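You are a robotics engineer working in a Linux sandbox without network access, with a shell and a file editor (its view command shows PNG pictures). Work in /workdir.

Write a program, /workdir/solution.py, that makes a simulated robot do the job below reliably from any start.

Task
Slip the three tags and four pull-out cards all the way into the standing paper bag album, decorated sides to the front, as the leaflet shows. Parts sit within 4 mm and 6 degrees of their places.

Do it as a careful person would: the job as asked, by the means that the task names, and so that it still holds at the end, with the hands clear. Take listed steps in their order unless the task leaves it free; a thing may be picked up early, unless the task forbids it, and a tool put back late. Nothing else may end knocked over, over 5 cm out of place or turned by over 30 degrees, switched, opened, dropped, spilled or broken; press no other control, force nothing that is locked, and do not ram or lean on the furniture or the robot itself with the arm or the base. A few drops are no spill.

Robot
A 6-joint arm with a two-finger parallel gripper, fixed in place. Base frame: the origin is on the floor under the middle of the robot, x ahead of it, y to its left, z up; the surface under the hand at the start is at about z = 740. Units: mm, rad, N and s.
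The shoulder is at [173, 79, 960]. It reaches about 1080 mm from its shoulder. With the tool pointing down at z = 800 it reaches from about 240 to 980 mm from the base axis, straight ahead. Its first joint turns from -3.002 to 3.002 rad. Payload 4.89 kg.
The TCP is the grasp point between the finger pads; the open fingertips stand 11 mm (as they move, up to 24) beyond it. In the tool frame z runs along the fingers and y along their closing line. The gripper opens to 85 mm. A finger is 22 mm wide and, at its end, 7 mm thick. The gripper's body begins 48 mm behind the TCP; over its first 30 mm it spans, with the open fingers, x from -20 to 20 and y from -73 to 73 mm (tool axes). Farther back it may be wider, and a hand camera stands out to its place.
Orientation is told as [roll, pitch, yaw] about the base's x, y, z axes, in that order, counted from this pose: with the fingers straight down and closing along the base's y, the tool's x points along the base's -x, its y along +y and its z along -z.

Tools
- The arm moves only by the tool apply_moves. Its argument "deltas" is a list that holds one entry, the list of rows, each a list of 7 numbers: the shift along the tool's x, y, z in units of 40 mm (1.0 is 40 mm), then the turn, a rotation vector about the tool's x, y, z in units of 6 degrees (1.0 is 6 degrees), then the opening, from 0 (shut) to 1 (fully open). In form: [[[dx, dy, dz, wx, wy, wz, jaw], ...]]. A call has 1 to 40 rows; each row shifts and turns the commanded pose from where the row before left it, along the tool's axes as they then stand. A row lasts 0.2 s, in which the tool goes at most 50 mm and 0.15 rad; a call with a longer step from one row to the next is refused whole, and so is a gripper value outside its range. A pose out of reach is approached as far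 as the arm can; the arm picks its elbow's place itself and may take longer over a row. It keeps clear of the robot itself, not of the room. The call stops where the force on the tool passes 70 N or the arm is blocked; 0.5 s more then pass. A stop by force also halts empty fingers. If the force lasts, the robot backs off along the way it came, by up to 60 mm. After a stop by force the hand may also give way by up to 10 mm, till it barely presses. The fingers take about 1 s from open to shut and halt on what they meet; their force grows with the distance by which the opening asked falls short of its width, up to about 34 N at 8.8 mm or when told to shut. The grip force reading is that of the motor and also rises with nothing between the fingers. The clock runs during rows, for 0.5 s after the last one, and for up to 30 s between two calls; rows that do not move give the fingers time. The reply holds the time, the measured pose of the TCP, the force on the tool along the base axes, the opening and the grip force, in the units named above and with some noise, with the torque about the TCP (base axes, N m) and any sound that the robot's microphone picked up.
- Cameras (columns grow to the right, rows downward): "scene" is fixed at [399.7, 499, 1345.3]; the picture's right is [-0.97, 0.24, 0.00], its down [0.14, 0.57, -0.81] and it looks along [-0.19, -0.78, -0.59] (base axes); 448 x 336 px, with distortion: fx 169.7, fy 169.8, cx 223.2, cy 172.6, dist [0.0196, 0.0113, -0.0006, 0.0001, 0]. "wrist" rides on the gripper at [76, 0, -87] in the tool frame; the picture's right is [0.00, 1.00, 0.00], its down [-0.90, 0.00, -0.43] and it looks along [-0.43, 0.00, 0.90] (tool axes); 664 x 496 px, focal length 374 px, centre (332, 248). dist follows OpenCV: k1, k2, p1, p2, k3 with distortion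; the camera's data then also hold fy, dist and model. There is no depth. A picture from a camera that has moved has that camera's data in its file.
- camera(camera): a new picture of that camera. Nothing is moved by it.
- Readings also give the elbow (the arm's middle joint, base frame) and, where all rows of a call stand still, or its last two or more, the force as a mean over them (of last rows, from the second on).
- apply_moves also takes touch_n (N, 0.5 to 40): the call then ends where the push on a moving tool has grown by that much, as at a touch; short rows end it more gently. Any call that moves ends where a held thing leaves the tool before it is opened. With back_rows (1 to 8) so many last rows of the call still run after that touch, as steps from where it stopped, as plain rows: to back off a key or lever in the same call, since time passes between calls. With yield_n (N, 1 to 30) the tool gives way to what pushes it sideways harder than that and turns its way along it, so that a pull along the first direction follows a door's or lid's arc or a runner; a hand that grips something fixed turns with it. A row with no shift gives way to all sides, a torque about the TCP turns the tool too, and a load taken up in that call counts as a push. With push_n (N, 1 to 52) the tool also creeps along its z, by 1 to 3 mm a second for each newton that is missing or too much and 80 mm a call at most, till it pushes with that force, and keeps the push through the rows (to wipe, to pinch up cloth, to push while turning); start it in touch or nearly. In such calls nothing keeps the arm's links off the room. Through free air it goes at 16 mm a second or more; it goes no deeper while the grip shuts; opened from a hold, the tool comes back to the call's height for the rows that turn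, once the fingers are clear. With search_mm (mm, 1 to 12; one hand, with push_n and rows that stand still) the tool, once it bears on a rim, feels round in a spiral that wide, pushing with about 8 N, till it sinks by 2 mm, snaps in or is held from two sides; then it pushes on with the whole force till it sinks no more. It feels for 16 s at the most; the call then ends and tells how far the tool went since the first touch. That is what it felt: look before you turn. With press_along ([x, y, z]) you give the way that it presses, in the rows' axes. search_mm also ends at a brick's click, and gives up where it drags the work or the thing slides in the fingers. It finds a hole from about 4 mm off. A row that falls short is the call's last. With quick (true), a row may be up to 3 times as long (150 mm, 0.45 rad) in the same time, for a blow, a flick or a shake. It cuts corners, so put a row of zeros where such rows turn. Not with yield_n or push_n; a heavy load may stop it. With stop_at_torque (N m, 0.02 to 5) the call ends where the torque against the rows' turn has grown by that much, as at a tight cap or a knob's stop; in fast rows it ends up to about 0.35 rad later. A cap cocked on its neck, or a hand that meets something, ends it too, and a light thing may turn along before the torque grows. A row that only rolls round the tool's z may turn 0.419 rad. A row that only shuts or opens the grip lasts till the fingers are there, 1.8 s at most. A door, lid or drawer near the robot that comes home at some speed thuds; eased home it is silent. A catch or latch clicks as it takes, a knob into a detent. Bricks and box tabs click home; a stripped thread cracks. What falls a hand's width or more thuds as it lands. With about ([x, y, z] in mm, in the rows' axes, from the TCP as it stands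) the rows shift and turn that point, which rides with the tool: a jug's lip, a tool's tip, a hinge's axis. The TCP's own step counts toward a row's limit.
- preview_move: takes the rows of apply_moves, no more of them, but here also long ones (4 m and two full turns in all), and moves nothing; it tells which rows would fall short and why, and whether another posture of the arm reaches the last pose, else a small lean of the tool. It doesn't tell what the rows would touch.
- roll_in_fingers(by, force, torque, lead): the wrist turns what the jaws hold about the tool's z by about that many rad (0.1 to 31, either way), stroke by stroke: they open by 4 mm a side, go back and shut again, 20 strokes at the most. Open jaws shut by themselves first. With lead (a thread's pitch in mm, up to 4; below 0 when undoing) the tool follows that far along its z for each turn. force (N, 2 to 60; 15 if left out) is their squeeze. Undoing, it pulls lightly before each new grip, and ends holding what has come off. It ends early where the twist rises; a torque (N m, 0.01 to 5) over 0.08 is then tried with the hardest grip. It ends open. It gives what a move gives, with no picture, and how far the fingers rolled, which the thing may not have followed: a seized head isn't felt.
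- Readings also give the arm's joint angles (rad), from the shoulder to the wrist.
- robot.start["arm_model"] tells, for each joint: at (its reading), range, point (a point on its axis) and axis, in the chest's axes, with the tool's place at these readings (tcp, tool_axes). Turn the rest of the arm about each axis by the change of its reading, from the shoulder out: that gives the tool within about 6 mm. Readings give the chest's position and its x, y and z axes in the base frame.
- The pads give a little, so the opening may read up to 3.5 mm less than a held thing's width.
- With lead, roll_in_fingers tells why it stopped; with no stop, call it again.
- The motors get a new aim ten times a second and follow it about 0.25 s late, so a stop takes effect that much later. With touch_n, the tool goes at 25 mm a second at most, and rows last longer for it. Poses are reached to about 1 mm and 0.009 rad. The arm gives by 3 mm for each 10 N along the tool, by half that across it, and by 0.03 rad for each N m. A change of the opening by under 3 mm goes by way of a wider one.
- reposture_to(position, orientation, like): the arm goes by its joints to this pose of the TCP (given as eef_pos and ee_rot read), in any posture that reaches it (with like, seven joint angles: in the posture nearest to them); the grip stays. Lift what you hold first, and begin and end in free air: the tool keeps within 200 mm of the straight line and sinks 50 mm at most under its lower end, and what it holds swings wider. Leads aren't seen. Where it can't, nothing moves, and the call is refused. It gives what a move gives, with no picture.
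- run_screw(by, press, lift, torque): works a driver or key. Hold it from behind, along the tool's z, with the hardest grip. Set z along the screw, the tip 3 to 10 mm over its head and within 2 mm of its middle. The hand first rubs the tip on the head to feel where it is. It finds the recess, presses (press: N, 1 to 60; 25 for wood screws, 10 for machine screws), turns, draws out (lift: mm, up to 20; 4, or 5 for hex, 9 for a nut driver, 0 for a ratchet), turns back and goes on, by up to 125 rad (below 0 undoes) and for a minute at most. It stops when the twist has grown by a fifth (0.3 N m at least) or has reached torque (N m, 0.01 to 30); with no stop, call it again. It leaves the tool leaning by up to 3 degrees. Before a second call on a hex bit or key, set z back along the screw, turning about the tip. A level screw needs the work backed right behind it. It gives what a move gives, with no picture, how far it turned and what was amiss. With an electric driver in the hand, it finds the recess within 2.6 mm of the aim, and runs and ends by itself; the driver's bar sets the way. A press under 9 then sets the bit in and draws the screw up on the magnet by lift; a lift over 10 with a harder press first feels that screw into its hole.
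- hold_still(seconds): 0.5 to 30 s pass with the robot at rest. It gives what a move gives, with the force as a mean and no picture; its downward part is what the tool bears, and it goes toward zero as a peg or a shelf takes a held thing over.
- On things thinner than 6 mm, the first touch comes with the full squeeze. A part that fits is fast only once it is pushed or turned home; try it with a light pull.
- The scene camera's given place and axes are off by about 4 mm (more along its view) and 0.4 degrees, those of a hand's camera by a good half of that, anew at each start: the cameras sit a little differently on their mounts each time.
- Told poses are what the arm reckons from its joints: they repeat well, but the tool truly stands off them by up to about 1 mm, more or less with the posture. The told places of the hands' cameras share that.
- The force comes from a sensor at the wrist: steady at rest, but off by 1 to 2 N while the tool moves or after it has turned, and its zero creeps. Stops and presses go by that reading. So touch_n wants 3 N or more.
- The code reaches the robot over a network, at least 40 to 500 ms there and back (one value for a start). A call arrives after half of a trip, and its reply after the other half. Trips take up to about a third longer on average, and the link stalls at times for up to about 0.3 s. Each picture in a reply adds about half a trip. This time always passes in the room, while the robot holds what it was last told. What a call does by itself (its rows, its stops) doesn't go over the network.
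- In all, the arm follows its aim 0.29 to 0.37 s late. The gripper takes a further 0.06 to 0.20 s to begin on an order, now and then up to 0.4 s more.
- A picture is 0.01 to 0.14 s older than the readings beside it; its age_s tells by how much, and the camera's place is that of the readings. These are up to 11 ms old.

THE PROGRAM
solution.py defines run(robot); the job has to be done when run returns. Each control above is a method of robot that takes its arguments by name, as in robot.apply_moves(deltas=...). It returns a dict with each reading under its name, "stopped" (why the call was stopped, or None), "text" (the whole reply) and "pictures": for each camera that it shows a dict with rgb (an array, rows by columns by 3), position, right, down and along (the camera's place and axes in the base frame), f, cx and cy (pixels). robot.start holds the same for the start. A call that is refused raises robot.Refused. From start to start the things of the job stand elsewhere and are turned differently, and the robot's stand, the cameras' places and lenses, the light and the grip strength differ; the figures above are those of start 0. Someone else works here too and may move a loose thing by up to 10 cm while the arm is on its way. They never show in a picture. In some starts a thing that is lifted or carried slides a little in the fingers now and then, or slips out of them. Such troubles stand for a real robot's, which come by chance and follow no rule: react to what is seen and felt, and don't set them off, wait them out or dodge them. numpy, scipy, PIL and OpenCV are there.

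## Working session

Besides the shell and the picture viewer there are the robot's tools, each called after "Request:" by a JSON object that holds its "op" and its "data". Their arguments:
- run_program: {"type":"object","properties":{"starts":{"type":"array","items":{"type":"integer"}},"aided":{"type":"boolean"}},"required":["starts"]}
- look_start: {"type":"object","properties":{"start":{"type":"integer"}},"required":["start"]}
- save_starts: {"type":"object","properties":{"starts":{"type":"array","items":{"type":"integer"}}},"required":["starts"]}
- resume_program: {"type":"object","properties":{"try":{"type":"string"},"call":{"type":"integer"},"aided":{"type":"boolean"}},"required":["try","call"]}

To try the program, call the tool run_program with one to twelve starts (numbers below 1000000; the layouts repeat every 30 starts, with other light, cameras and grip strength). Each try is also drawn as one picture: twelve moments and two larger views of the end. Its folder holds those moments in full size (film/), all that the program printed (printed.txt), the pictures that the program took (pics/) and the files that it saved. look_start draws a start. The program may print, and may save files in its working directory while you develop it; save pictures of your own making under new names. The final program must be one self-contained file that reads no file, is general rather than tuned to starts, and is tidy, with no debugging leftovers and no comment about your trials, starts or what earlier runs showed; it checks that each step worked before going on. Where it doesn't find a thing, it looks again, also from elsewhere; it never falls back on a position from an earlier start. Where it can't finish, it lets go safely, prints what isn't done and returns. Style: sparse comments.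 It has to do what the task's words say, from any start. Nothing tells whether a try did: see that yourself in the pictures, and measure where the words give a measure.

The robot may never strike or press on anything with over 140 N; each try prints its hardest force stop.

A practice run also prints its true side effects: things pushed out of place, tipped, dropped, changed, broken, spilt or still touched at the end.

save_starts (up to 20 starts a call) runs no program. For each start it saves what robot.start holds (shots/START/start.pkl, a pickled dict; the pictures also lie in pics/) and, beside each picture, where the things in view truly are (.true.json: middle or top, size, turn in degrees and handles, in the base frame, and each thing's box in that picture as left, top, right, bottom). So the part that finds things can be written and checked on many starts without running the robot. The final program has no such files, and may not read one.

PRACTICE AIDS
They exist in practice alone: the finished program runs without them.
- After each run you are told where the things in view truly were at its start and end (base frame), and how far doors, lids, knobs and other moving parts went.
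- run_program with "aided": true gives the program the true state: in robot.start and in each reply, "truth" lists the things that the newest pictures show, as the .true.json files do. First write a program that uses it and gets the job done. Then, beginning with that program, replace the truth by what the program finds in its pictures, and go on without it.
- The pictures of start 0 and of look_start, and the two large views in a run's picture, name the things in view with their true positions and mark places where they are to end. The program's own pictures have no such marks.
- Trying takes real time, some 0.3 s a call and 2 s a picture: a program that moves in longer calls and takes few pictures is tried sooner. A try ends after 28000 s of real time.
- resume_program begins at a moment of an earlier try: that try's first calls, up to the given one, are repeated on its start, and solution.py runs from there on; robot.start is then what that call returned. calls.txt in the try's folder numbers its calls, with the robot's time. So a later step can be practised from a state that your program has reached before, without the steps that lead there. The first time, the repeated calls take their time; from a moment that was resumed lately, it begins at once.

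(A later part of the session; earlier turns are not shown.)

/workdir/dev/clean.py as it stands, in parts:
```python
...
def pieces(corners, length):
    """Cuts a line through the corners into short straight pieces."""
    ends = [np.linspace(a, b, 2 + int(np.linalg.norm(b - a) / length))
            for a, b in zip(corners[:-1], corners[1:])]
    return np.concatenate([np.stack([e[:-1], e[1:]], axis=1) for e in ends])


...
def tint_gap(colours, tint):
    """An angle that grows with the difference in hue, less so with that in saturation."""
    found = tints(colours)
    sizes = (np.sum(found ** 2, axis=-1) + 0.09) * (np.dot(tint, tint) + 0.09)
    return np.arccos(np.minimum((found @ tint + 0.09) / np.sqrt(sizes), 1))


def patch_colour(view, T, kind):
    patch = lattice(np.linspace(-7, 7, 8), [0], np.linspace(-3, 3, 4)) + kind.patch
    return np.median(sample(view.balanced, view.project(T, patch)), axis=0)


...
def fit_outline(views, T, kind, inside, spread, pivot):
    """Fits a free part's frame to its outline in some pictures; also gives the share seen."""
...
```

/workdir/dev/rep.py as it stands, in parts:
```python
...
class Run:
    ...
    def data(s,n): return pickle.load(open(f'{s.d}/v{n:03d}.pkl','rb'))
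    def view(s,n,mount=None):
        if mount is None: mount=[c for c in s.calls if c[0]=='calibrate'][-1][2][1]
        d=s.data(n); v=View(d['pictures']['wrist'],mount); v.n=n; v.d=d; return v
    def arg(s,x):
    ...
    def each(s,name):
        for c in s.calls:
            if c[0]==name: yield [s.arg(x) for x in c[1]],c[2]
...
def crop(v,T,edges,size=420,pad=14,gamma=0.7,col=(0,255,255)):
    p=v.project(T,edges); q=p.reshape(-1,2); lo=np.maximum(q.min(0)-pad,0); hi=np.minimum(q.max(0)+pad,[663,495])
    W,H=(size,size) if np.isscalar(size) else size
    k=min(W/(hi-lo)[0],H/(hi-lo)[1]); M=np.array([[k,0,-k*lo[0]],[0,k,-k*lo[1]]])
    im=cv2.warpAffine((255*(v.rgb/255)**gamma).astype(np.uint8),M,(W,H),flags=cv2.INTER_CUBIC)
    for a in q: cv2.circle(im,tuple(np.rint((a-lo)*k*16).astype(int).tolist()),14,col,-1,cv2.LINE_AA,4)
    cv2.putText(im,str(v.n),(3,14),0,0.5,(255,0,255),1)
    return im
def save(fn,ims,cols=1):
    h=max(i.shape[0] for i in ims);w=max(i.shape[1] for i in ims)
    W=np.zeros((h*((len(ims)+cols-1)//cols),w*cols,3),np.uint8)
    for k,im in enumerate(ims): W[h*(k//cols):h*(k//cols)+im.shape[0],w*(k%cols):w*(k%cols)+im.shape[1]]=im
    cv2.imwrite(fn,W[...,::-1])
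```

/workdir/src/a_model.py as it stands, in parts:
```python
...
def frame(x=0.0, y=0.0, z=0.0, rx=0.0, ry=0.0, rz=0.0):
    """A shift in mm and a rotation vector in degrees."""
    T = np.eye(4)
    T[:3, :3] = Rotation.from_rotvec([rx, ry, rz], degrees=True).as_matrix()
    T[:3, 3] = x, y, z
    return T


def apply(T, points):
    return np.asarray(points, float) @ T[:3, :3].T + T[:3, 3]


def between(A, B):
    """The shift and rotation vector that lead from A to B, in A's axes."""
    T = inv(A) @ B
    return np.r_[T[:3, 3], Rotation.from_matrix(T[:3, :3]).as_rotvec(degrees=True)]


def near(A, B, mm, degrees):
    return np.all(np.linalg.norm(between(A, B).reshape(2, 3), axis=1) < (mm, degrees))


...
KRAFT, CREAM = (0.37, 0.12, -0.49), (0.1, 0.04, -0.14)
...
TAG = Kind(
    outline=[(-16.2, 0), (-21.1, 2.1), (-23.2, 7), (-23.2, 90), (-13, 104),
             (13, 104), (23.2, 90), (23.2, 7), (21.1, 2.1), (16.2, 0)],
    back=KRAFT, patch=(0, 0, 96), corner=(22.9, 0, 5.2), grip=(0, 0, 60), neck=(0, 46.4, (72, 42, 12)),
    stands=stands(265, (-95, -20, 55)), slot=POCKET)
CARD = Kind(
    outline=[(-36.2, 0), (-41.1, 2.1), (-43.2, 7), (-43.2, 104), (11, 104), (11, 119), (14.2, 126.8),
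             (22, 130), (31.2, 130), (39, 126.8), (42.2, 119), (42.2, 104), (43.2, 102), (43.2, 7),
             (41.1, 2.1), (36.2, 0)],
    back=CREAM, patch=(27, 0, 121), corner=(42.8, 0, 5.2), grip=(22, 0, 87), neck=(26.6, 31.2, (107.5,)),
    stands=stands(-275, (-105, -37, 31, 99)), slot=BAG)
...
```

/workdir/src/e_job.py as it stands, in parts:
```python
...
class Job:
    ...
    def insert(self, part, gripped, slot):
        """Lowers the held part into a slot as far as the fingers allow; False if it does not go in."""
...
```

Request:
{"op": "run_program", "data": {"starts": [0,6,8,10,13,18,21,30,36,38,40,43], "aided": true}}

```text
start 0: the program ran to its end; ended at 586 s after 289 calls; force stops 0; side effects: none; picture: runs/021_start0/film.png
truly, at the start (base frame, mm): floral pull-out middle [661.0, 205.0, 823.0], turned -90.0 degrees; fern pull-out middle [525.0, 205.0, 823.0], turned -90.0 degrees; dotted pull-out middle [729.0, 205.0, 823.0], turned -90.0 degrees; striped pull-out middle [593.0, 205.0, 823.0], turned -90.0 degrees; lace bookmark middle [533.0, -335.0, 810.0], turned -90.0 degrees; daisy bookmark middle [684.0, -335.0, 810.0], turned -90.0 degrees; button bookmark middle [609.0, -335.0, 810.0], turned -90.0 degrees
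truly, at the end (base frame, mm): floral pull-out middle [685.0, 80.0, 827.0], turned -72.0 degrees; fern pull-out middle [685.0, -20.0, 827.0], turned -108.0 degrees; dotted pull-out middle [685.0, -118.0, 827.0], turned -72.0 degrees; striped pull-out middle [686.0, -218.0, 827.0], turned -108.0 degrees; lace bookmark middle [672.0, 96.0, 842.0], turned -72.0 degrees; daisy bookmark middle [684.0, 1.0, 842.0], turned -108.0 degrees; button bookmark middle [671.0, -101.0, 842.0], turned -72.0 degrees; zigzag bag album middle [683.0, -69.0, 816.0], turned -90.0 degrees; pocket project board middle [630.0, -70.0, 759.0], turned -90.0 degrees
All tags and cards are in the album.

start 6: the program ran to its end; ended at 436 s after 236 calls; force stops 0; side effects: none; picture: runs/021_start6/film.png
truly, at the start (base frame, mm): floral pull-out middle [661.0, 205.0, 823.0], turned -90.0 degrees; fern pull-out middle [525.0, 205.0, 823.0], turned -90.0 degrees; dotted pull-out middle [729.0, 205.0, 823.0], turned -90.0 degrees; striped pull-out middle [593.0, 205.0, 823.0], turned -90.0 degrees; lace bookmark middle [533.0, -335.0, 810.0], turned -90.0 degrees; daisy bookmark middle [684.0, -335.0, 810.0], turned -90.0 degrees; button bookmark middle [609.0, -335.0, 810.0], turned -90.0 degrees
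truly, at the end (base frame, mm): floral pull-out middle [686.0, 78.0, 827.0], turned -72.0 degrees; fern pull-out middle [685.0, -19.0, 827.0], turned -108.0 degrees; dotted pull-out middle [685.0, -119.0, 827.0], turned -72.0 degrees; striped pull-out middle [685.0, -218.0, 827.0], turned -108.0 degrees; lace bookmark middle [672.0, 96.0, 842.0], turned -72.0 degrees; daisy bookmark middle [685.0, 0.0, 842.0], turned -108.0 degrees; button bookmark middle [673.0, -103.0, 842.0], turned -72.0 degrees; zigzag bag album middle [683.0, -70.0, 816.0], turned -90.0 degrees; pocket project board middle [630.0, -70.0, 759.0], turned -90.0 degrees
All tags and cards are in the album.

start 8: the program ran to its end; ended at 387 s after 218 calls; force stops 0; side effects: none; picture: runs/021_start8/film.png
truly, at the start (base frame, mm): floral pull-out middle [661.0, 155.0, 823.0], turned -90.0 degrees; fern pull-out middle [525.0, 155.0, 823.0], turned -90.0 degrees; dotted pull-out middle [729.0, 155.0, 823.0], turned -90.0 degrees; striped pull-out middle [593.0, 155.0, 823.0], turned -90.0 degrees; lace bookmark middle [533.0, -385.0, 810.0], turned -90.0 degrees; daisy bookmark middle [684.0, -385.0, 810.0], turned -90.0 degrees; button bookmark middle [609.0, -385.0, 810.0], turned -90.0 degrees; zigzag bag album middle [683.0, -120.0, 816.0], turned -90.0 degrees; pocket project board middle [630.0, -120.0, 759.0], turned -90.0 degrees
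truly, at the end (base frame, mm): floral pull-out middle [685.0, 28.0, 827.0], turned -72.0 degrees; fern pull-out middle [685.0, -71.0, 827.0], turned -108.0 degrees; dotted pull-out middle [685.0, -171.0, 827.0], turned -72.0 degrees; striped pull-out middle [686.0, -268.0, 827.0], turned -108.0 degrees; lace bookmark middle [673.0, 46.0, 842.0], turned -72.0 degrees; daisy bookmark middle [685.0, -49.0, 842.0], turned -108.0 degrees; button bookmark middle [672.0, -153.0, 842.0], turned -72.0 degrees; zigzag bag album middle [683.0, -120.0, 816.0], turned -90.0 degrees; pocket project board middle [630.0, -120.0, 759.0], turned -90.0 degrees
All tags and cards are in the album.

start 10: the program ran to its end; ended at 482 s after 260 calls; force stops 0; side effects: none; picture: runs/021_start10/film.png
truly, at the start (base frame, mm): floral pull-out middle [661.0, 205.0, 823.0], turned -90.0 degrees; fern pull-out middle [525.0, 205.0, 823.0], turned -90.0 degrees; dotted pull-out middle [729.0, 205.0, 823.0], turned -90.0 degrees; striped pull-out middle [593.0, 205.0, 823.0], turned -90.0 degrees; lace bookmark middle [533.0, -335.0, 810.0], turned -90.0 degrees; daisy bookmark middle [684.0, -335.0, 810.0], turned -90.0 degrees; button bookmark middle [609.0, -335.0, 810.0], turned -90.0 degrees; zigzag bag album middle [683.0, -70.0, 816.0], turned -90.0 degrees; pocket project board middle [630.0, -70.0, 759.0], turned -90.0 degrees
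truly, at the end (base frame, mm): floral pull-out middle [685.0, 79.0, 827.0], turned -72.0 degrees; fern pull-out middle [685.0, -19.0, 827.0], turned -108.0 degrees; dotted pull-out middle [685.0, -119.0, 827.0], turned -72.0 degrees; striped pull-out middle [686.0, -217.0, 827.0], turned -108.0 degrees; lace bookmark middle [672.0, 95.0, 842.0], turned -72.0 degrees; daisy bookmark middle [685.0, 1.0, 842.0], turned -108.0 degrees; button bookmark middle [673.0, -102.0, 842.0], turned -72.0 degrees; zigzag bag album middle [683.0, -69.0, 816.0], turned -90.0 degrees; pocket project board middle [630.0, -70.0, 759.0], turned -90.0 degrees
All tags and cards are in the album.

start 13: the program ran to its end; ended at 463 s after 250 calls; force stops 0; side effects: none; picture: runs/021_start13/film.png
truly, at the start (base frame, mm): floral pull-out middle [661.0, 205.0, 823.0], turned -90.0 degrees; fern pull-out middle [525.0, 205.0, 823.0], turned -90.0 degrees; dotted pull-out middle [729.0, 205.0, 823.0], turned -90.0 degrees; striped pull-out middle [593.0, 205.0, 823.0], turned -90.0 degrees; lace bookmark middle [533.0, -335.0, 810.0], turned -90.0 degrees; daisy bookmark middle [684.0, -335.0, 810.0], turned -90.0 degrees; button bookmark middle [609.0, -335.0, 810.0], turned -90.0 degrees; zigzag bag album middle [683.0, -70.0, 816.0], turned -90.0 degrees; pocket project board middle [630.0, -70.0, 759.0], turned -90.0 degrees
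truly, at the end (base frame, mm): floral pull-out middle [684.0, 78.0, 827.0], turned -72.0 degrees; fern pull-out middle [685.0, -19.0, 827.0], turned -108.0 degrees; dotted pull-out middle [686.0, -120.0, 827.0], turned -72.0 degrees; striped pull-out middle [684.0, -220.0, 827.0], turned -108.0 degrees; lace bookmark middle [671.0, 95.0, 842.0], turned -72.0 degrees; daisy bookmark middle [684.0, 0.0, 842.0], turned -108.0 degrees; button bookmark middle [672.0, -103.0, 842.0], turned -72.0 degrees; zigzag bag album middle [683.0, -70.0, 816.0], turned -90.0 degrees; pocket project board middle [630.0, -70.0, 759.0], turned -90.0 degrees
All tags and cards are in the album.

start 18: the program ran to its end; ended at 605 s after 305 calls; force stops 0; side effects: none; picture: runs/021_start18/film.png
truly, at the start (base frame, mm): floral pull-out middle [661.0, 105.0, 823.0], turned -90.0 degrees; fern pull-out middle [525.0, 105.0, 823.0], turned -90.0 degrees; dotted pull-out middle [729.0, 105.0, 823.0], turned -90.0 degrees; striped pull-out middle [593.0, 105.0, 823.0], turned -90.0 degrees; lace bookmark middle [533.0, -435.0, 810.0], turned -90.0 degrees; daisy bookmark middle [683.0, -435.0, 810.0], turned -90.0 degrees; button bookmark middle [609.0, -435.0, 810.0], turned -90.0 degrees; cloth middle [624.0, 333.0, 746.0], its own corners [[486.0, 435.0, 743.0], [485.0, 228.0, 745.0], [775.0, 253.0, 741.0], [762.0, 391.0, 741.0]], 59% lying open
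truly, at the end (base frame, mm): floral pull-out middle [685.0, -22.0, 827.0], turned -72.0 degrees; fern pull-out middle [686.0, -120.0, 827.0], turned -108.0 degrees; dotted pull-out middle [685.0, -221.0, 827.0], turned -72.0 degrees; striped pull-out middle [698.0, -324.0, 822.0], turned -110.0 degrees; lace bookmark middle [672.0, -6.0, 842.0], turned -72.0 degrees; daisy bookmark middle [685.0, -100.0, 842.0], turned -108.0 degrees; button bookmark middle [673.0, -203.0, 842.0], turned -72.0 degrees; zigzag bag album middle [683.0, -170.0, 816.0], turned -90.0 degrees; pocket project board middle [630.0, -170.0, 759.0], turned -90.0 degrees; album pocket leaflet middle [914.0, -191.0, 873.0], turned -90.0 degrees
All tags and cards are in the album.

start 21: the program ran to its end; ended at 410 s after 230 calls; force stops 0; side effects: none; picture: runs/021_start21/film.png
truly, at the start (base frame, mm): floral pull-out middle [711.0, 155.0, 823.0], turned -90.0 degrees; fern pull-out middle [575.0, 155.0, 823.0], turned -90.0 degrees; dotted pull-out middle [779.0, 155.0, 823.0], turned -90.0 degrees; striped pull-out middle [643.0, 155.0, 823.0], turned -90.0 degrees; lace bookmark middle [583.0, -385.0, 810.0], turned -90.0 degrees; daisy bookmark middle [734.0, -385.0, 810.0], turned -90.0 degrees; button bookmark middle [659.0, -385.0, 810.0], turned -90.0 degrees; zigzag bag album middle [733.0, -120.0, 816.0], turned -90.0 degrees; pocket project board middle [680.0, -120.0, 759.0], turned -90.0 degrees
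truly, at the end (base frame, mm): floral pull-out middle [735.0, 28.0, 827.0], turned -72.0 degrees; fern pull-out middle [735.0, -71.0, 827.0], turned -108.0 degrees; dotted pull-out middle [735.0, -171.0, 827.0], turned -72.0 degrees; striped pull-out middle [735.0, -270.0, 827.0], turned -108.0 degrees; lace bookmark middle [721.0, 45.0, 842.0], turned -72.0 degrees; daisy bookmark middle [733.0, -50.0, 842.0], turned -108.0 degrees; button bookmark middle [723.0, -153.0, 842.0], turned -72.0 degrees; zigzag bag album middle [733.0, -120.0, 816.0], turned -90.0 degrees; pocket project board middle [680.0, -120.0, 759.0], turned -90.0 degrees; album pocket leaflet middle [964.0, -241.0, 873.0], turned -91.0 degrees
All tags and cards are in the album.

start 30: the program ran to its end; ended at 369 s after 218 calls; force stops 0; side effects: none; picture: runs/021_start30/film.png
truly, at the start (base frame, mm): floral pull-out middle [661.0, 205.0, 823.0], turned -90.0 degrees; fern pull-out middle [525.0, 205.0, 823.0], turned -90.0 degrees; dotted pull-out middle [729.0, 205.0, 823.0], turned -90.0 degrees; striped pull-out middle [593.0, 205.0, 823.0], turned -90.0 degrees; lace bookmark middle [533.0, -335.0, 810.0], turned -90.0 degrees; daisy bookmark middle [683.0, -335.0, 810.0], turned -90.0 degrees; button bookmark middle [609.0, -335.0, 810.0], turned -90.0 degrees; zigzag bag album middle [683.0, -70.0, 816.0], turned -90.0 degrees; pocket project board middle [630.0, -70.0, 759.0], turned -90.0 degrees; cloth middle [624.0, 433.0, 746.0], its own corners [[486.0, 535.0, 743.0], [485.0, 328.0, 745.0], [775.0, 353.0, 741.0], [762.0, 491.0, 741.0]], 59% lying open; album pocket leaflet middle [920.0, -72.0, 873.0], turned -91.0 degrees
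truly, at the end (base frame, mm): floral pull-out middle [686.0, 79.0, 827.0], turned -72.0 degrees; fern pull-out middle [685.0, -19.0, 827.0], turned -108.0 degrees; dotted pull-out middle [684.0, -119.0, 827.0], turned -72.0 degrees; striped pull-out middle [684.0, -220.0, 827.0], turned -108.0 degrees; lace bookmark middle [673.0, 94.0, 842.0], turned -72.0 degrees; daisy bookmark middle [684.0, -1.0, 842.0], turned -108.0 degrees; button bookmark middle [673.0, -104.0, 842.0], turned -71.0 degrees; zigzag bag album middle [683.0, -70.0, 816.0], turned -90.0 degrees; pocket project board middle [630.0, -70.0, 759.0], turned -90.0 degrees
All tags and cards are in the album.

start 36: the program ran to its end; ended at 375 s after 218 calls; force stops 0; side effects: none; picture: runs/021_start36/film.png
truly, at the start (base frame, mm): floral pull-out middle [661.0, 205.0, 823.0], turned -90.0 degrees; fern pull-out middle [525.0, 205.0, 823.0], turned -90.0 degrees; dotted pull-out middle [729.0, 205.0, 823.0], turned -90.0 degrees; striped pull-out middle [593.0, 205.0, 823.0], turned -90.0 degrees; lace bookmark middle [533.0, -335.0, 810.0], turned -90.0 degrees; daisy bookmark middle [684.0, -335.0, 810.0], turned -90.0 degrees; button bookmark middle [609.0, -335.0, 810.0], turned -90.0 degrees; zigzag bag album middle [683.0, -70.0, 816.0], turned -90.0 degrees; pocket project board middle [630.0, -70.0, 759.0], turned -90.0 degrees
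truly, at the end (base frame, mm): floral pull-out middle [686.0, 78.0, 827.0], turned -72.0 degrees; fern pull-out middle [685.0, -19.0, 827.0], turned -108.0 degrees; dotted pull-out middle [685.0, -121.0, 827.0], turned -72.0 degrees; striped pull-out middle [686.0, -220.0, 827.0], turned -108.0 degrees; lace bookmark middle [672.0, 95.0, 842.0], turned -72.0 degrees; daisy bookmark middle [685.0, 1.0, 842.0], turned -108.0 degrees; button bookmark middle [673.0, -102.0, 842.0], turned -72.0 degrees; zigzag bag album middle [683.0, -70.0, 816.0], turned -90.0 degrees; pocket project board middle [630.0, -70.0, 759.0], turned -90.0 degrees
All tags and cards are in the album.

start 38: the program ran to its end; ended at 395 s after 226 calls; force stops 0; side effects: none; picture: runs/021_start38/film.png
truly, at the start (base frame, mm): floral pull-out middle [661.0, 155.0, 823.0], turned -90.0 degrees; fern pull-out middle [525.0, 155.0, 823.0], turned -90.0 degrees; dotted pull-out middle [729.0, 155.0, 823.0], turned -90.0 degrees; striped pull-out middle [593.0, 155.0, 823.0], turned -90.0 degrees; lace bookmark middle [533.0, -385.0, 810.0], turned -90.0 degrees; daisy bookmark middle [684.0, -385.0, 810.0], turned -90.0 degrees; button bookmark middle [609.0, -385.0, 810.0], turned -90.0 degrees
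truly, at the end (base frame, mm): floral pull-out middle [685.0, 28.0, 827.0], turned -72.0 degrees; fern pull-out middle [685.0, -69.0, 827.0], turned -108.0 degrees; dotted pull-out middle [686.0, -170.0, 827.0], turned -72.0 degrees; striped pull-out middle [686.0, -268.0, 827.0], turned -108.0 degrees; lace bookmark middle [672.0, 47.0, 842.0], turned -72.0 degrees; daisy bookmark middle [684.0, -50.0, 842.0], turned -108.0 degrees; button bookmark middle [673.0, -153.0, 842.0], turned -72.0 degrees; zigzag bag album middle [683.0, -120.0, 816.0], turned -90.0 degrees; pocket project board middle [630.0, -120.0, 759.0], turned -90.0 degrees
All tags and cards are in the album.

start 40: the program ran to its end; ended at 393 s after 225 calls; force stops 0; side effects: none; picture: runs/021_start40/film.png
truly, at the start (base frame, mm): floral pull-out middle [661.0, 205.0, 823.0], turned -90.0 degrees; fern pull-out middle [525.0, 205.0, 823.0], turned -90.0 degrees; dotted pull-out middle [729.0, 205.0, 823.0], turned -90.0 degrees; striped pull-out middle [593.0, 205.0, 823.0], turned -90.0 degrees; lace bookmark middle [533.0, -335.0, 810.0], turned -90.0 degrees; daisy bookmark middle [684.0, -335.0, 810.0], turned -90.0 degrees; button bookmark middle [609.0, -335.0, 810.0], turned -90.0 degrees
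truly, at the end (base frame, mm): floral pull-out middle [685.0, 78.0, 827.0], turned -71.0 degrees; fern pull-out middle [685.0, -20.0, 827.0], turned -109.0 degrees; dotted pull-out middle [685.0, -119.0, 827.0], turned -72.0 degrees; striped pull-out middle [687.0, -218.0, 827.0], turned -108.0 degrees; lace bookmark middle [672.0, 94.0, 842.0], turned -72.0 degrees; daisy bookmark middle [685.0, 1.0, 842.0], turned -107.0 degrees; button bookmark middle [673.0, -104.0, 842.0], turned -71.0 degrees; zigzag bag album middle [683.0, -70.0, 816.0], turned -90.0 degrees; pocket project board middle [630.0, -70.0, 759.0], turned -90.0 degrees
All tags and cards are in the album.

start 43: the program ran to its end; ended at 392 s after 218 calls; force stops 0; side effects: none; picture: runs/021_start43/film.png
truly, at the start (base frame, mm): floral pull-out middle [661.0, 205.0, 823.0], turned -90.0 degrees; fern pull-out middle [525.0, 205.0, 823.0], turned -90.0 degrees; dotted pull-out middle [729.0, 205.0, 823.0], turned -90.0 degrees; striped pull-out middle [593.0, 205.0, 823.0], turned -90.0 degrees; lace bookmark middle [533.0, -335.0, 810.0], turned -90.0 degrees; daisy bookmark middle [684.0, -335.0, 810.0], turned -90.0 degrees; button bookmark middle [609.0, -335.0, 810.0], turned -90.0 degrees
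truly, at the end (base frame, mm): floral pull-out middle [685.0, 78.0, 827.0], turned -72.0 degrees; fern pull-out middle [685.0, -20.0, 827.0], turned -108.0 degrees; dotted pull-out middle [685.0, -120.0, 827.0], turned -72.0 degrees; striped pull-out middle [685.0, -220.0, 827.0], turned -108.0 degrees; lace bookmark middle [672.0, 95.0, 842.0], turned -72.0 degrees; daisy bookmark middle [685.0, 0.0, 842.0], turned -108.0 degrees; button bookmark middle [673.0, -103.0, 842.0], turned -72.0 degrees; zigzag bag album middle [683.0, -70.0, 816.0], turned -90.0 degrees; pocket project board middle [630.0, -70.0, 759.0], turned -90.0 degrees
All tags and cards are in the album.
```

```bash
cd /workdir; python3 dev/summ.py 'runs/021_*' -q | cut -c1-600; python3 dev/summ.py 'runs/021_start18' -v | tail -1; tail -42 runs/021_start18/log.txt | cut -c1-200
```

```text
runs/021_start0 
  butt: ok SLIP260 no #46[130,-140 DOWN t1 a-90] got lay #53[-131,-80 DOWN t2 a0] got lay #60[-99,-80 up t2 a0] got e6 ok 
runs/021_start6 
  flor: ok h(-1,0.3,0) T223 h(3,0.2,-1) T224 h(3,0.2,-1) ok 
runs/021_start8 
runs/021_start10 
  fern: ok h(1,0.2,-0) T224 h(7,0.1,-2) ok 
  stri: ok SLIP292 no no #97[133,14 up t60 a75] got e-0 ok
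runs/021_start13 
  flor: ok h(-0,0.1,0) T223 h(6,0.2,-1) ok 
  fern: ok h(1,0.5,-0) T221 h(1,0.5,-0) ok 
  dott: ok h(6,0.2,-2) T225 h(6,0.2,-1) T225 h(6,0.2,-2) ok 
runs/021_start18 
  fern: ok h(3,-1.7,-29) T148 ok 
  stri: ok SLIP286 no LOST#91 #97[-65,-138 DOWN t1 a-82] got lay #104[-130,-81 DOWN t1 a0] got lay #111[-100,-80 up t0 a0] got e4 ok
runs/021_start21 
  dais: ok SLIP253 ok h(-0,-0.4,1) ok 
runs/021_start30 
runs/021_start36 
runs/021_start38 
  fern: ok h(6,0.2,-1) T225 h(6,0.2,-1) ok 
runs/021_start40 
  fern: ok h(2,0.3,-0) T220 h(2,0.3,-0) ok 
runs/021_start43 
  stri: alb(0.2,-0.1|0.95) p(0.6,0.0|0.91) p(0.8,0.0|0.94) SLIP286 alb(0.5,-0.3|0.95) p(3.1,0.0|0.21 NONE) p(-0.1,0.0|0.23 NONE) p(2.2,-0.0|0.17 NONE) LOST#91 #97[-65,-138 DOWN t1 a-82] got lay #104[-130,-81 DOWN t1 a0] got lay #111[-100,-80 up t0 a0] T19 got e(0.2,8.7,-0.3|4,-0,0) p(0.4,0.0|0.71) p(3.0,0.0|0.93) p(-0.6,0.0|0.71)
 566.3 #112 move 18 {'touch_n': 3} [523.8, -142.7, 777.1] F [-0.4, 0.1, 1.1] T [-0.06, -0.02, -0.06] open 42.5 ['stopped in row 18: the force on the tool changed by as much as was ask'] 
 568.4 #112 move 2 {} [523.6, -143.1, 777.5] F [-0.9, 0.4, 4.5] T [0.0, -0.05, -0.06] open 31.0 [] 
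 569.9 #112 move 4 {} [523.3, -143.3, 789.2] F [-1.0, 0.1, 0.4] T [-0.07, -0.06, -0.14] open 31.0 [] 
 569.9 #112 << pinch_up True
 569.9 #112 << pick_up [  35.34   26.6   122.47  113.13 -113.7   -25.08]
 569.9 #112 >> insert striped card
 575.6 #112 move 24 {} [542.2, -302.4, 1062.0] F [-3.2, 0.5, -2.7] T [-0.07, -0.47, 0.1] open 31.0 [] 
 575.6 #113 look off [ 0.6  -1.49 -0.36  0.05 -0.18  0.18]
 575.6 #113 track_board [ 0.48  0.25  0.15 -0.01 -0.03 -0.04]
 575.6 #113 in_pinch [ 0.2   8.66 -0.34  4.12 -0.08  0.43]
 579.4 #113 move 13 {} [656.4, -337.8, 1033.2] F [-3.1, 0.9, -3.0] T [-0.13, -0.48, 0.08] open 31.0 [] 
 579.4 #114 look off [ 0.67  0.28  0.79 -0.06 -0.01 -0.25]
 579.4 #114 track_board [ 0.25 -0.46 -0.14 -0.02 -0.01  0.06]
 582.2 #114 move 9 {'touch_n': 3} [655.6, -338.7, 1010.8] F [0.5, -0.1, 0.7] T [0.02, 0.11, 0.02] open 31.0 [] 
 582.2 #115 look off [ 0.47 -0.41  0.06  0.11  0.02  0.28]
 582.2 #115 track_board [-0.    0.35 -0.04 -0.01 -0.01 -0.04]
 587.3 #115 move 21 {'touch_n': 3} [659.3, -339.3, 987.9] F [-0.1, 0.4, -0.3] T [-0.04, -0.04, -0.02] open 31.0 [] 
 587.3 #116 look off [-0.17  0.16  0.18 -0.1   0.02 -0.23]
 587.3 #116 track_board [-0.25  0.21  0.19 -0.01 -0.   -0.04]
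 592.2 #116 move 20 {'touch_n': 3.5} [658.0, -338.0, 917.2] F [-0.1, -0.3, -0.1] T [0.02, -0.04, 0.02] open 31.0 [] 
 592.2 #116 << insert True
 593.5 #116 move 2 {} [657.9, -338.0, 917.2] F [-0.3, -0.5, 0.0] T [0.07, -0.01, 0.02] open 38.5 [] 
 595.4 #116 move 6 {} [657.5, -337.8, 978.2] F [-1.0, 0.0, -0.2] T [0.0, -0.12, -0.01] open 38.5 [] 
 595.4 #116 >> find_in striped card
 599.3 #116 move 16 {} [579.7, -286.9, 979.4] F [0.4, 1.2, -2.8] T [-0.27, -0.06, -0.06] open 85.3 [] 
 599.3 #117 look off [-0.11 -0.12 -0.9  -0.17 -0.07  0.33]
 599.3 #117 track_board [ 0.23 -0.32 -0.02 -0.01  0.    0.04]
 599.3 #117 fit_edges (array([ 0.43, -0.33,  0.  ,  1.05,  0.  ,  0.  ]), np.float64(0.71))
 599.3 #117 fit_part ('striped card', 0.08)
 600.9 #117 move 3 {} [565.7, -330.0, 978.6] F [0.0, 2.0, -2.7] T [-0.39, -0.08, -0.1] open 85.3 [] 
 600.9 #118 look off [-0.52 -0.06 -0.3  -0.14 -0.23 -0.11]
 600.9 #118 track_board [-0.09  0.01  0.15 -0.01 -0.01 -0.  ]
 600.9 #118 fit_edges (array([ 3.  ,  1.47,  0.  ,  1.23, -0.  , -0.  ]), np.float64(0.93))
 600.9 #118 fit_part ('striped card', 0.01)
 602.5 #118 move 3 {} [590.4, -254.8, 978.2] F [-0.3, 1.9, -2.9] T [-0.39, -0.16, -0.08] open 85.3 [] 
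 602.5 #119 look off [ 0.65  0.12  0.48  0.31 -0.04 -0.11]
 602.5 #119 track_board [-0.07 -0.02 -0.05  0.02  0.01  0.01]
 602.5 #119 fit_edges (array([-0.56, -1.33,  0.  ,  0.65, -0.  , -0.  ]), np.float64(0.71))
 602.5 #119 fit_part ('striped card', 0.08)
 602.5 #119 << find_in [150.2   54.14   4.     0.     0.   -18.17]
 602.5 #119 << place None
 605.1 #119 move 8 {} [590.8, -254.0, 1107.4] F [0.4, 1.5, -3.1] T [-0.32, -0.06, -0.08] open 85.3 [] 
```

```bash
cd /workdir && cat > /tmp/a.py <<'E'
exec(open('/workdir/dev/rep.py').read())
r=Run('runs/021_start18')
e=pieces(np.insert(CARD.outline+CARD.outline[:1],1,0,axis=1),7)
ims=[]
for a,T in r.each('in_hand'):
    if a[0].n==113:
        ims.append(crop(a[0],T,e,pad=30)); ims.append(crop(a[0],a[2],e,pad=30)); print('est centre',apply(T,(0,0,65)),'nominal',apply(a[2],(0,0,65)))
        P=[c for c in r.calls if c[0]=='look' and c[1][0]==113][0][2][0]; held=inv(P)@T
for n in (113,114,115,116,117):
    P=[c for c in r.calls if c[0]=='look' and c[1][0]==n][0][2][0]
    print(n,apply(P@held,(0,0,65)),[t for t in r.data(n)['truth'] if 'strip' in t['name']])
    if n in(114,115): ims.append(crop(r.view(n),P@held,e,pad=30))
for a,T in r.each('fit_part'):
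    if a[0].n in(117,118): ims.append(crop(a[0],T,e[e[...,2].min(1)>90],pad=60))
save('/tmp/o.png',ims,3)
E
python3 /tmp/a.py
```

```text
est centre [ 573.5  -284.8  1000.69] nominal [ 569.74 -283.42 1001.2 ]
113 [ 573.5  -284.8  1000.69] [{'name': 'striped pull-out', 'centre': [575.0, -286.0, 1002.0], 'size': [87.0, 130.0, 2.0], 'yaw': -109.0, 'tilt': 98, 'foot_top_z': [938.0, 1067.0]}]
114 [ 683.05 -318.97  970.1 ] [{'name': 'striped pull-out', 'centre': [685.0, -320.0, 972.0], 'size': [87.0, 130.0, 2.0], 'yaw': -109.0, 'tilt': 94, 'foot_top_z': [907.0, 1037.0]}]
115 [ 682.64 -319.97  947.71] [{'name': 'striped pull-out', 'centre': [684.0, -321.0, 949.0], 'size': [87.0, 130.0, 2.0], 'yaw': -109.0, 'tilt': 94, 'foot_top_z': [884.0, 1014.0]}]
116 [ 686.26 -320.27  924.81] [{'name': 'striped pull-out', 'centre': [688.0, -321.0, 926.0], 'size': [87.0, 130.0, 2.0], 'yaw': -109.0, 'tilt': 94, 'foot_top_z': [861.0, 991.0]}]
117 [ 575.75 -290.3   908.43] [{'name': 'striped pull-out', 'centre': [698.0, -324.0, 822.0], 'size': [87.0, 130.0, 2.0], 'yaw': -110.0, 'tilt': 99, 'foot_top_z': [758.0, 887.0]}]
```

View /tmp/o.png

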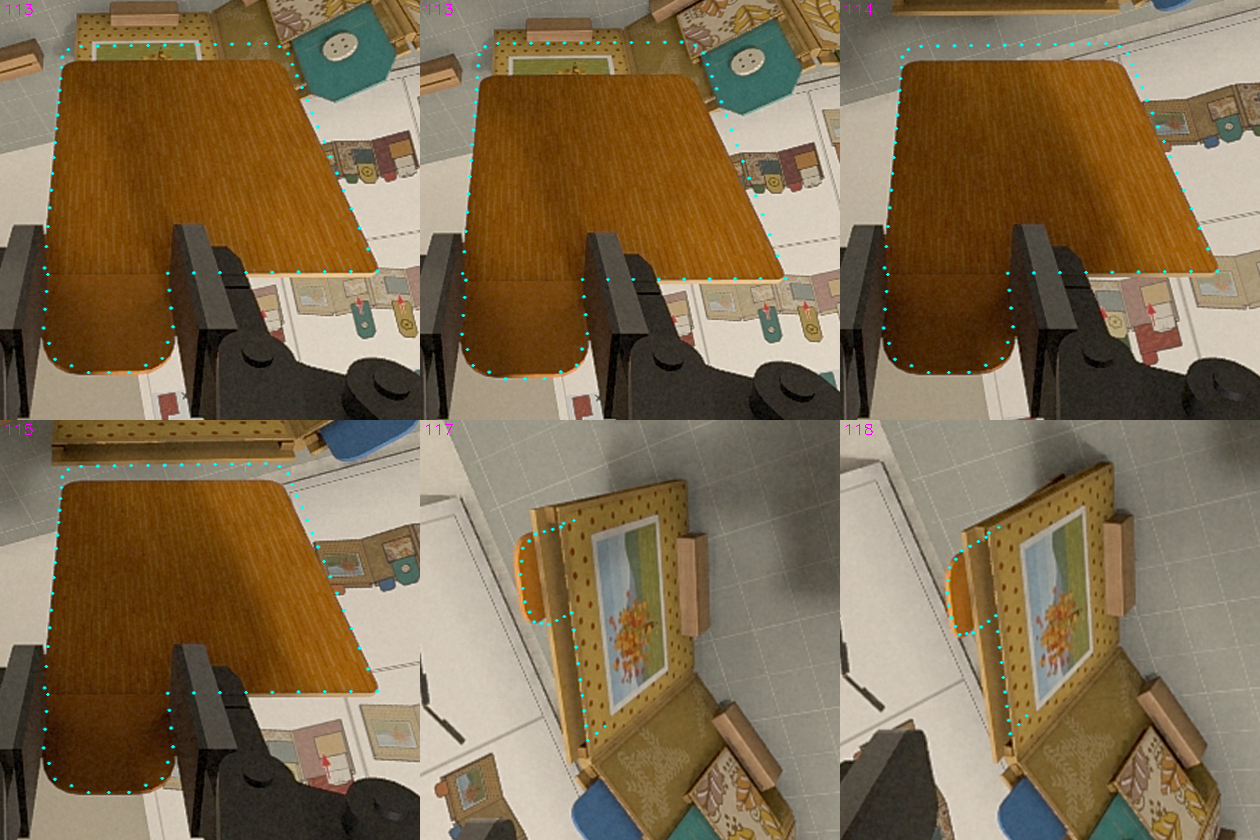

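```bash
cd /workdir && cat > /tmp/a.py <<'E'
exec(open('/workdir/dev/rep.py').read())
from collections import defaultdict
res=defaultdict(list)
for d in sorted(glob.glob('runs/021_*')+glob.glob('runs/014_*')):
    try: r=Run(d)
    except Exception: continue
    for c in r.calls:
        if c[0]=='fit_part' and c[2] is not None and c[1][2]>100:
            a=[r.arg(x) for x in c[1]]; T=c[2]; p=a[3]
            row=[]
            for z in (0,8,10):
                col=patch_colour(a[0],T@frame(z=-z),CARD)
                row+=[tint_gap(col,p.tint),tint_gap(col,KRAFT)-tint_gap(col,p.tint)]
            if d.endswith('021_start18') and p.name.startswith('str'): print('FALSE',np.array(row))
            else: res[p.name].append(row)
for k,v in res.items(): print(k,len(v),np.max(v,0)[::2],np.min(v,0)[1::2],np.percentile(v,10,axis=0)[1::2])
E
python3 /tmp/a.py
cat > dev/swing.py <<'E'
exec(open('/workdir/dev/rep.py').read())
import time
for d in sorted(sum([glob.glob(a) for a in sys.argv[1:]],[])):
    try: r=Run(d)
    except Exception: continue
    for c in r.calls:
        if c[0]!='in_hand' or r.data(c[1][0][1])['opening']<10: continue
        v,part,G=[r.arg(x) for x in c[1]]
        pose=lambda n:[c for c in r.calls if c[0]=='look' and c[1][0]==n][0][2][0]
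        g=inv(pose(v.n))@G
        out=[]
        for n in (v.n,v.n+1):
            w=r.view(n)
            pivot = frame(part.kind.neck[0], 0, part.kind.neck[2][0] + 3)
            fits = [fit_outline([w], pose(n) @ g @ pivot @ frame(rx=swing) @ inv(pivot), part.kind,[part.tint], np.array([0.5, 1, 3, 4, 1, 2]), pivot[:3, 3]) for swing in range(-12,16,3)]
            fits.sort(key=lambda f:-f[1]); T,s=fits[0]
            other=[f for f in fits if not near(f[0],T,1.5,3)][0]
            t=[t for t in w.d['truth'] if t['name'][:4]==part.name[:4]]
            out.append('%s %.2f/%.2f tilt %.1f true %s'%(between(pose(n)@g,T)[[0,1,2,3]],s,other[1],np.degrees(np.arccos(-T[2,1])),t and t[0].get('tilt')))
        print(d[5:],v.n,part.name[:4],' | '.join(out))
E
python3 dev/swing.py 'runs/02[01]_*' 'runs/018_*'
```

```text
FALSE [ 0.08  0.09  0.18 -0.14  0.18 -0.14]
FALSE [ 0.01  0.22  0.17 -0.11  0.17 -0.12]
FALSE [ 0.08  0.1   0.19 -0.14  0.19 -0.15]
floral card 35 [0.04 0.04 0.04] [0.44 0.45 0.44] [0.47 0.47 0.46]
fern card 35 [0.06 0.07 0.06] [0.71 0.69 0.69] [0.74 0.72 0.72]
dotted card 33 [0.03 0.04 0.04] [2.19 2.18 2.17] [2.2  2.19 2.19]
striped card 30 [0.03 0.03 0.04] [0.18 0.18 0.18] [0.19 0.19 0.19]
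018_start1 40 lace [-1.07 -1.6  -2.46  1.5 ] 0.68/0.64 tilt 91.4 true 89 | [-0.16 -3.01 -1.84 -0.46] 0.86/0.57 tilt 72.9 true 73
018_start1 72 lace [ 2.28 16.96  8.09 20.39] 0.79/0.76 tilt 110.1 true 90 | [ 0.14 -1.29 -2.26 -0.05] 0.86/0.75 tilt 75.7 true 76
018_start2 47 lace [-1.17 -1.38 -0.13  2.26] 0.80/0.64 tilt 92.3 true 90 | [-0.16 -1.43 -0.2   0.04] 0.82/0.54 tilt 87.8 true 88
018_start2 90 dais [ 0.53 -3.01 -1.39  0.06] 0.87/0.71 tilt 90.0 true 89 | [ 0.42 -2.96 -1.25  0.14] 0.90/0.58 tilt 90.4 true 89
018_start2 119 butt [ 0.81 -0.02 -1.95  1.65] 0.85/0.72 tilt 91.8 true 91 | [ 0.82  0.16 -2.17  1.71] 0.91/0.60 tilt 89.8 true 89
018_start3 40 lace [-1.44 -2.39 -0.88  0.75] 0.78/0.64 tilt 91.1 true 89 | [-1.5  -2.98 -0.46  1.08] 0.88/0.56 tilt 90.3 true 88
018_start3 43 lace [-1.67 -2.   -0.89  0.96] 0.73/0.62 tilt 89.9 true 88 | [-1.51 -2.7  -0.42  1.45] 0.88/0.60 tilt 90.4 true 88Traceback (most recent call last):
  File "/workdir/dev/swing.py", line 17, in <module>
    other=[f for f in fits if not near(f[0],T,1.5,3)][0]
          ~~~~~~~~~~~~~~~~~~~~~~~~~~~~~~~~~~~~~~~~~~~^^^
IndexError: list index out of range
```

```bash
cd /workdir && cat > dev/swing.py <<'E'
exec(open('/workdir/dev/rep.py').read())
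import time
for d in sorted(sum([glob.glob(a) for a in sys.argv[1:]],[])):
    try: r=Run(d)
    except Exception: continue
    for c in r.calls:
        if c[0]!='in_hand' or r.data(c[1][0][1])['opening']<10: continue
        v,part,G=[r.arg(x) for x in c[1]]
        pose=lambda n:[c for c in r.calls if c[0]=='look' and c[1][0]==n][0][2][0]
        g=inv(pose(v.n))@G
        ws=[r.view(n) for n in (v.n,v.n+1)]
        for w in ws: w.told=inv(pose(w.n))@w.told
        t0=time.time()
        pivot = frame(part.kind.neck[0], 0, part.kind.neck[2][0] + 3)
        fits = [fit_outline(ws, g @ pivot @ frame(rx=swing) @ inv(pivot), part.kind,[part.tint], np.array([0.5, 1, 3, 4, 1, 2]), pivot[:3, 3]) for swing in range(-12,16,3)]
        fits.sort(key=lambda f:-f[1]); T,s=fits[0]
        other=([f for f in fits if not near(f[0],T,3,3)]+[(0,0)])[0]
        t=[t for t in ws[0].d['truth'] if t['name'][:4]==part.name[:4]]
        W=pose(v.n)@T
        print(d[5:],v.n,part.name[:4],'%s %.2f/%.2f tilt %.1f true %s'%(between(g,T)[[0,1,2,3]],s,other[1],np.degrees(np.arccos(-W[2,1])),t and t[0].get('tilt')),t and apply(W,(0,0,52 if part.kind is TAG else 65))-t[0]['centre'],round(time.time()-t0,1))
E
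python3 dev/swing.py 'runs/02[01]_*' 'runs/018_*'
```

```text
018_start1 40 lace [-0.33 -2.45 -2.49  0.96] 0.74/0.58 tilt 90.9 true 89 [-1.84 -0.62  0.85] 1.6
018_start1 72 lace [ 0.18 -0.61 -2.08  2.22] 0.69/0.68 tilt 91.9 true 90 [-0.72 -1.49  0.58] 2.8
018_start2 47 lace [-0.17 -0.87 -0.78  1.3 ] 0.75/0.40 tilt 91.4 true 90 [ 0.73  0.53 -0.14] 2.1
018_start2 90 dais [ 0.45 -3.01 -1.32  0.08] 0.89/0.58 tilt 90.0 true 89 [0.51 1.62 0.49] 2.3
018_start2 119 butt [ 0.83  0.05 -2.    1.68] 0.85/0.64 tilt 91.9 true 91 [1.31 0.8  0.11] 1.6
018_start3 40 lace [-1.5  -2.85 -0.67  0.81] 0.82/0.57 tilt 91.2 true 89 [-0.92  0.43  0.74] 1.4
018_start3 43 lace [-1.56 -2.4  -0.67  1.13] 0.80/0.47 tilt 90.1 true 88 [-1.09  0.5   1.09] 1.4
018_start3 93 dais [-0.5  -1.84 -0.99 -0.24] 0.91/0.54 tilt 89.5 true 89 [ 0.46  0.81 -0.22] 1.3
018_start3 164 butt [-0.51 -0.11 -1.41  0.6 ] 0.89/0.60 tilt 90.6 true 90 [ 1.48  1.37 -0.5 ] 1.4
018_start3 186 flor [ 0.59  0.34 -1.27  2.04] 0.89/0.58 tilt 92.0 true 92 [-0.09  1.12 -0.31] 1.9
018_start4 40 lace [-0.6  -2.09  0.29  0.23] 0.66/0.42 tilt 90.2 true 89 [0.01 0.1  0.9 ] 1.7
018_start4 43 lace [-0.53 -2.15  0.31  0.03] 0.69/0.48 tilt 88.3 true 87 [ 0.46 -0.6   1.28] 1.5
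020_start1 40 lace [ 0.03 -1.79 -3.5   0.48] 0.78/0.64 tilt 90.2 true 89 [-0.18 -0.51 -0.02] 1.6
020_start1 69 dais [-0.72 -2.2  -2.37 -0.06] 0.89/0.57 tilt 90.1 true 89 [-0.55 -0.99  1.11] 1.7
020_start3 40 lace [-1.61 -2.43 -1.55  0.97] 0.81/0.69 tilt 91.2 true 89 [-0.85  0.55  0.44] 1.8
020_start3 69 dais [-1.18 -2.17 -0.97 -0.44] 0.94/0.54 tilt 89.6 true 89 [0.48 0.37 0.49] 1.3
020_start4 40 lace [-0.41 -1.1  -0.96  0.71] 0.73/0.66 tilt 90.7 true 89 [ 0.67 -0.51  0.75] 1.8
020_start4 83 dais [-0.25 -2.36 -0.09 -0.12] 0.95/0.54 tilt 90.1 true 89 [0.53 0.06 0.89] 1.4
020_start4 119 butt [ 0.59  0.12 -1.33  1.5 ] 0.91/0.61 tilt 91.2 true 90 [ 1.24 -0.87  1.07] 1.1
021_start0 62 butt [ 0.49  5.32 -0.34  5.63] 0.93/0.62 tilt 95.8 true 95 [0.79 0.02 1.  ] 1.2
021_start10 99 stri [ 0.37 -4.35 -1.57 -0.44] 0.92/0.47 tilt 89.7 true 89 [ 0.39  0.6  -0.01] 2.0
021_start18 113 stri [ 0.56 14.46  2.84  8.35] 0.90/0.52 tilt 98.4 true 98 [-0.64  0.58  1.35] 1.6
```

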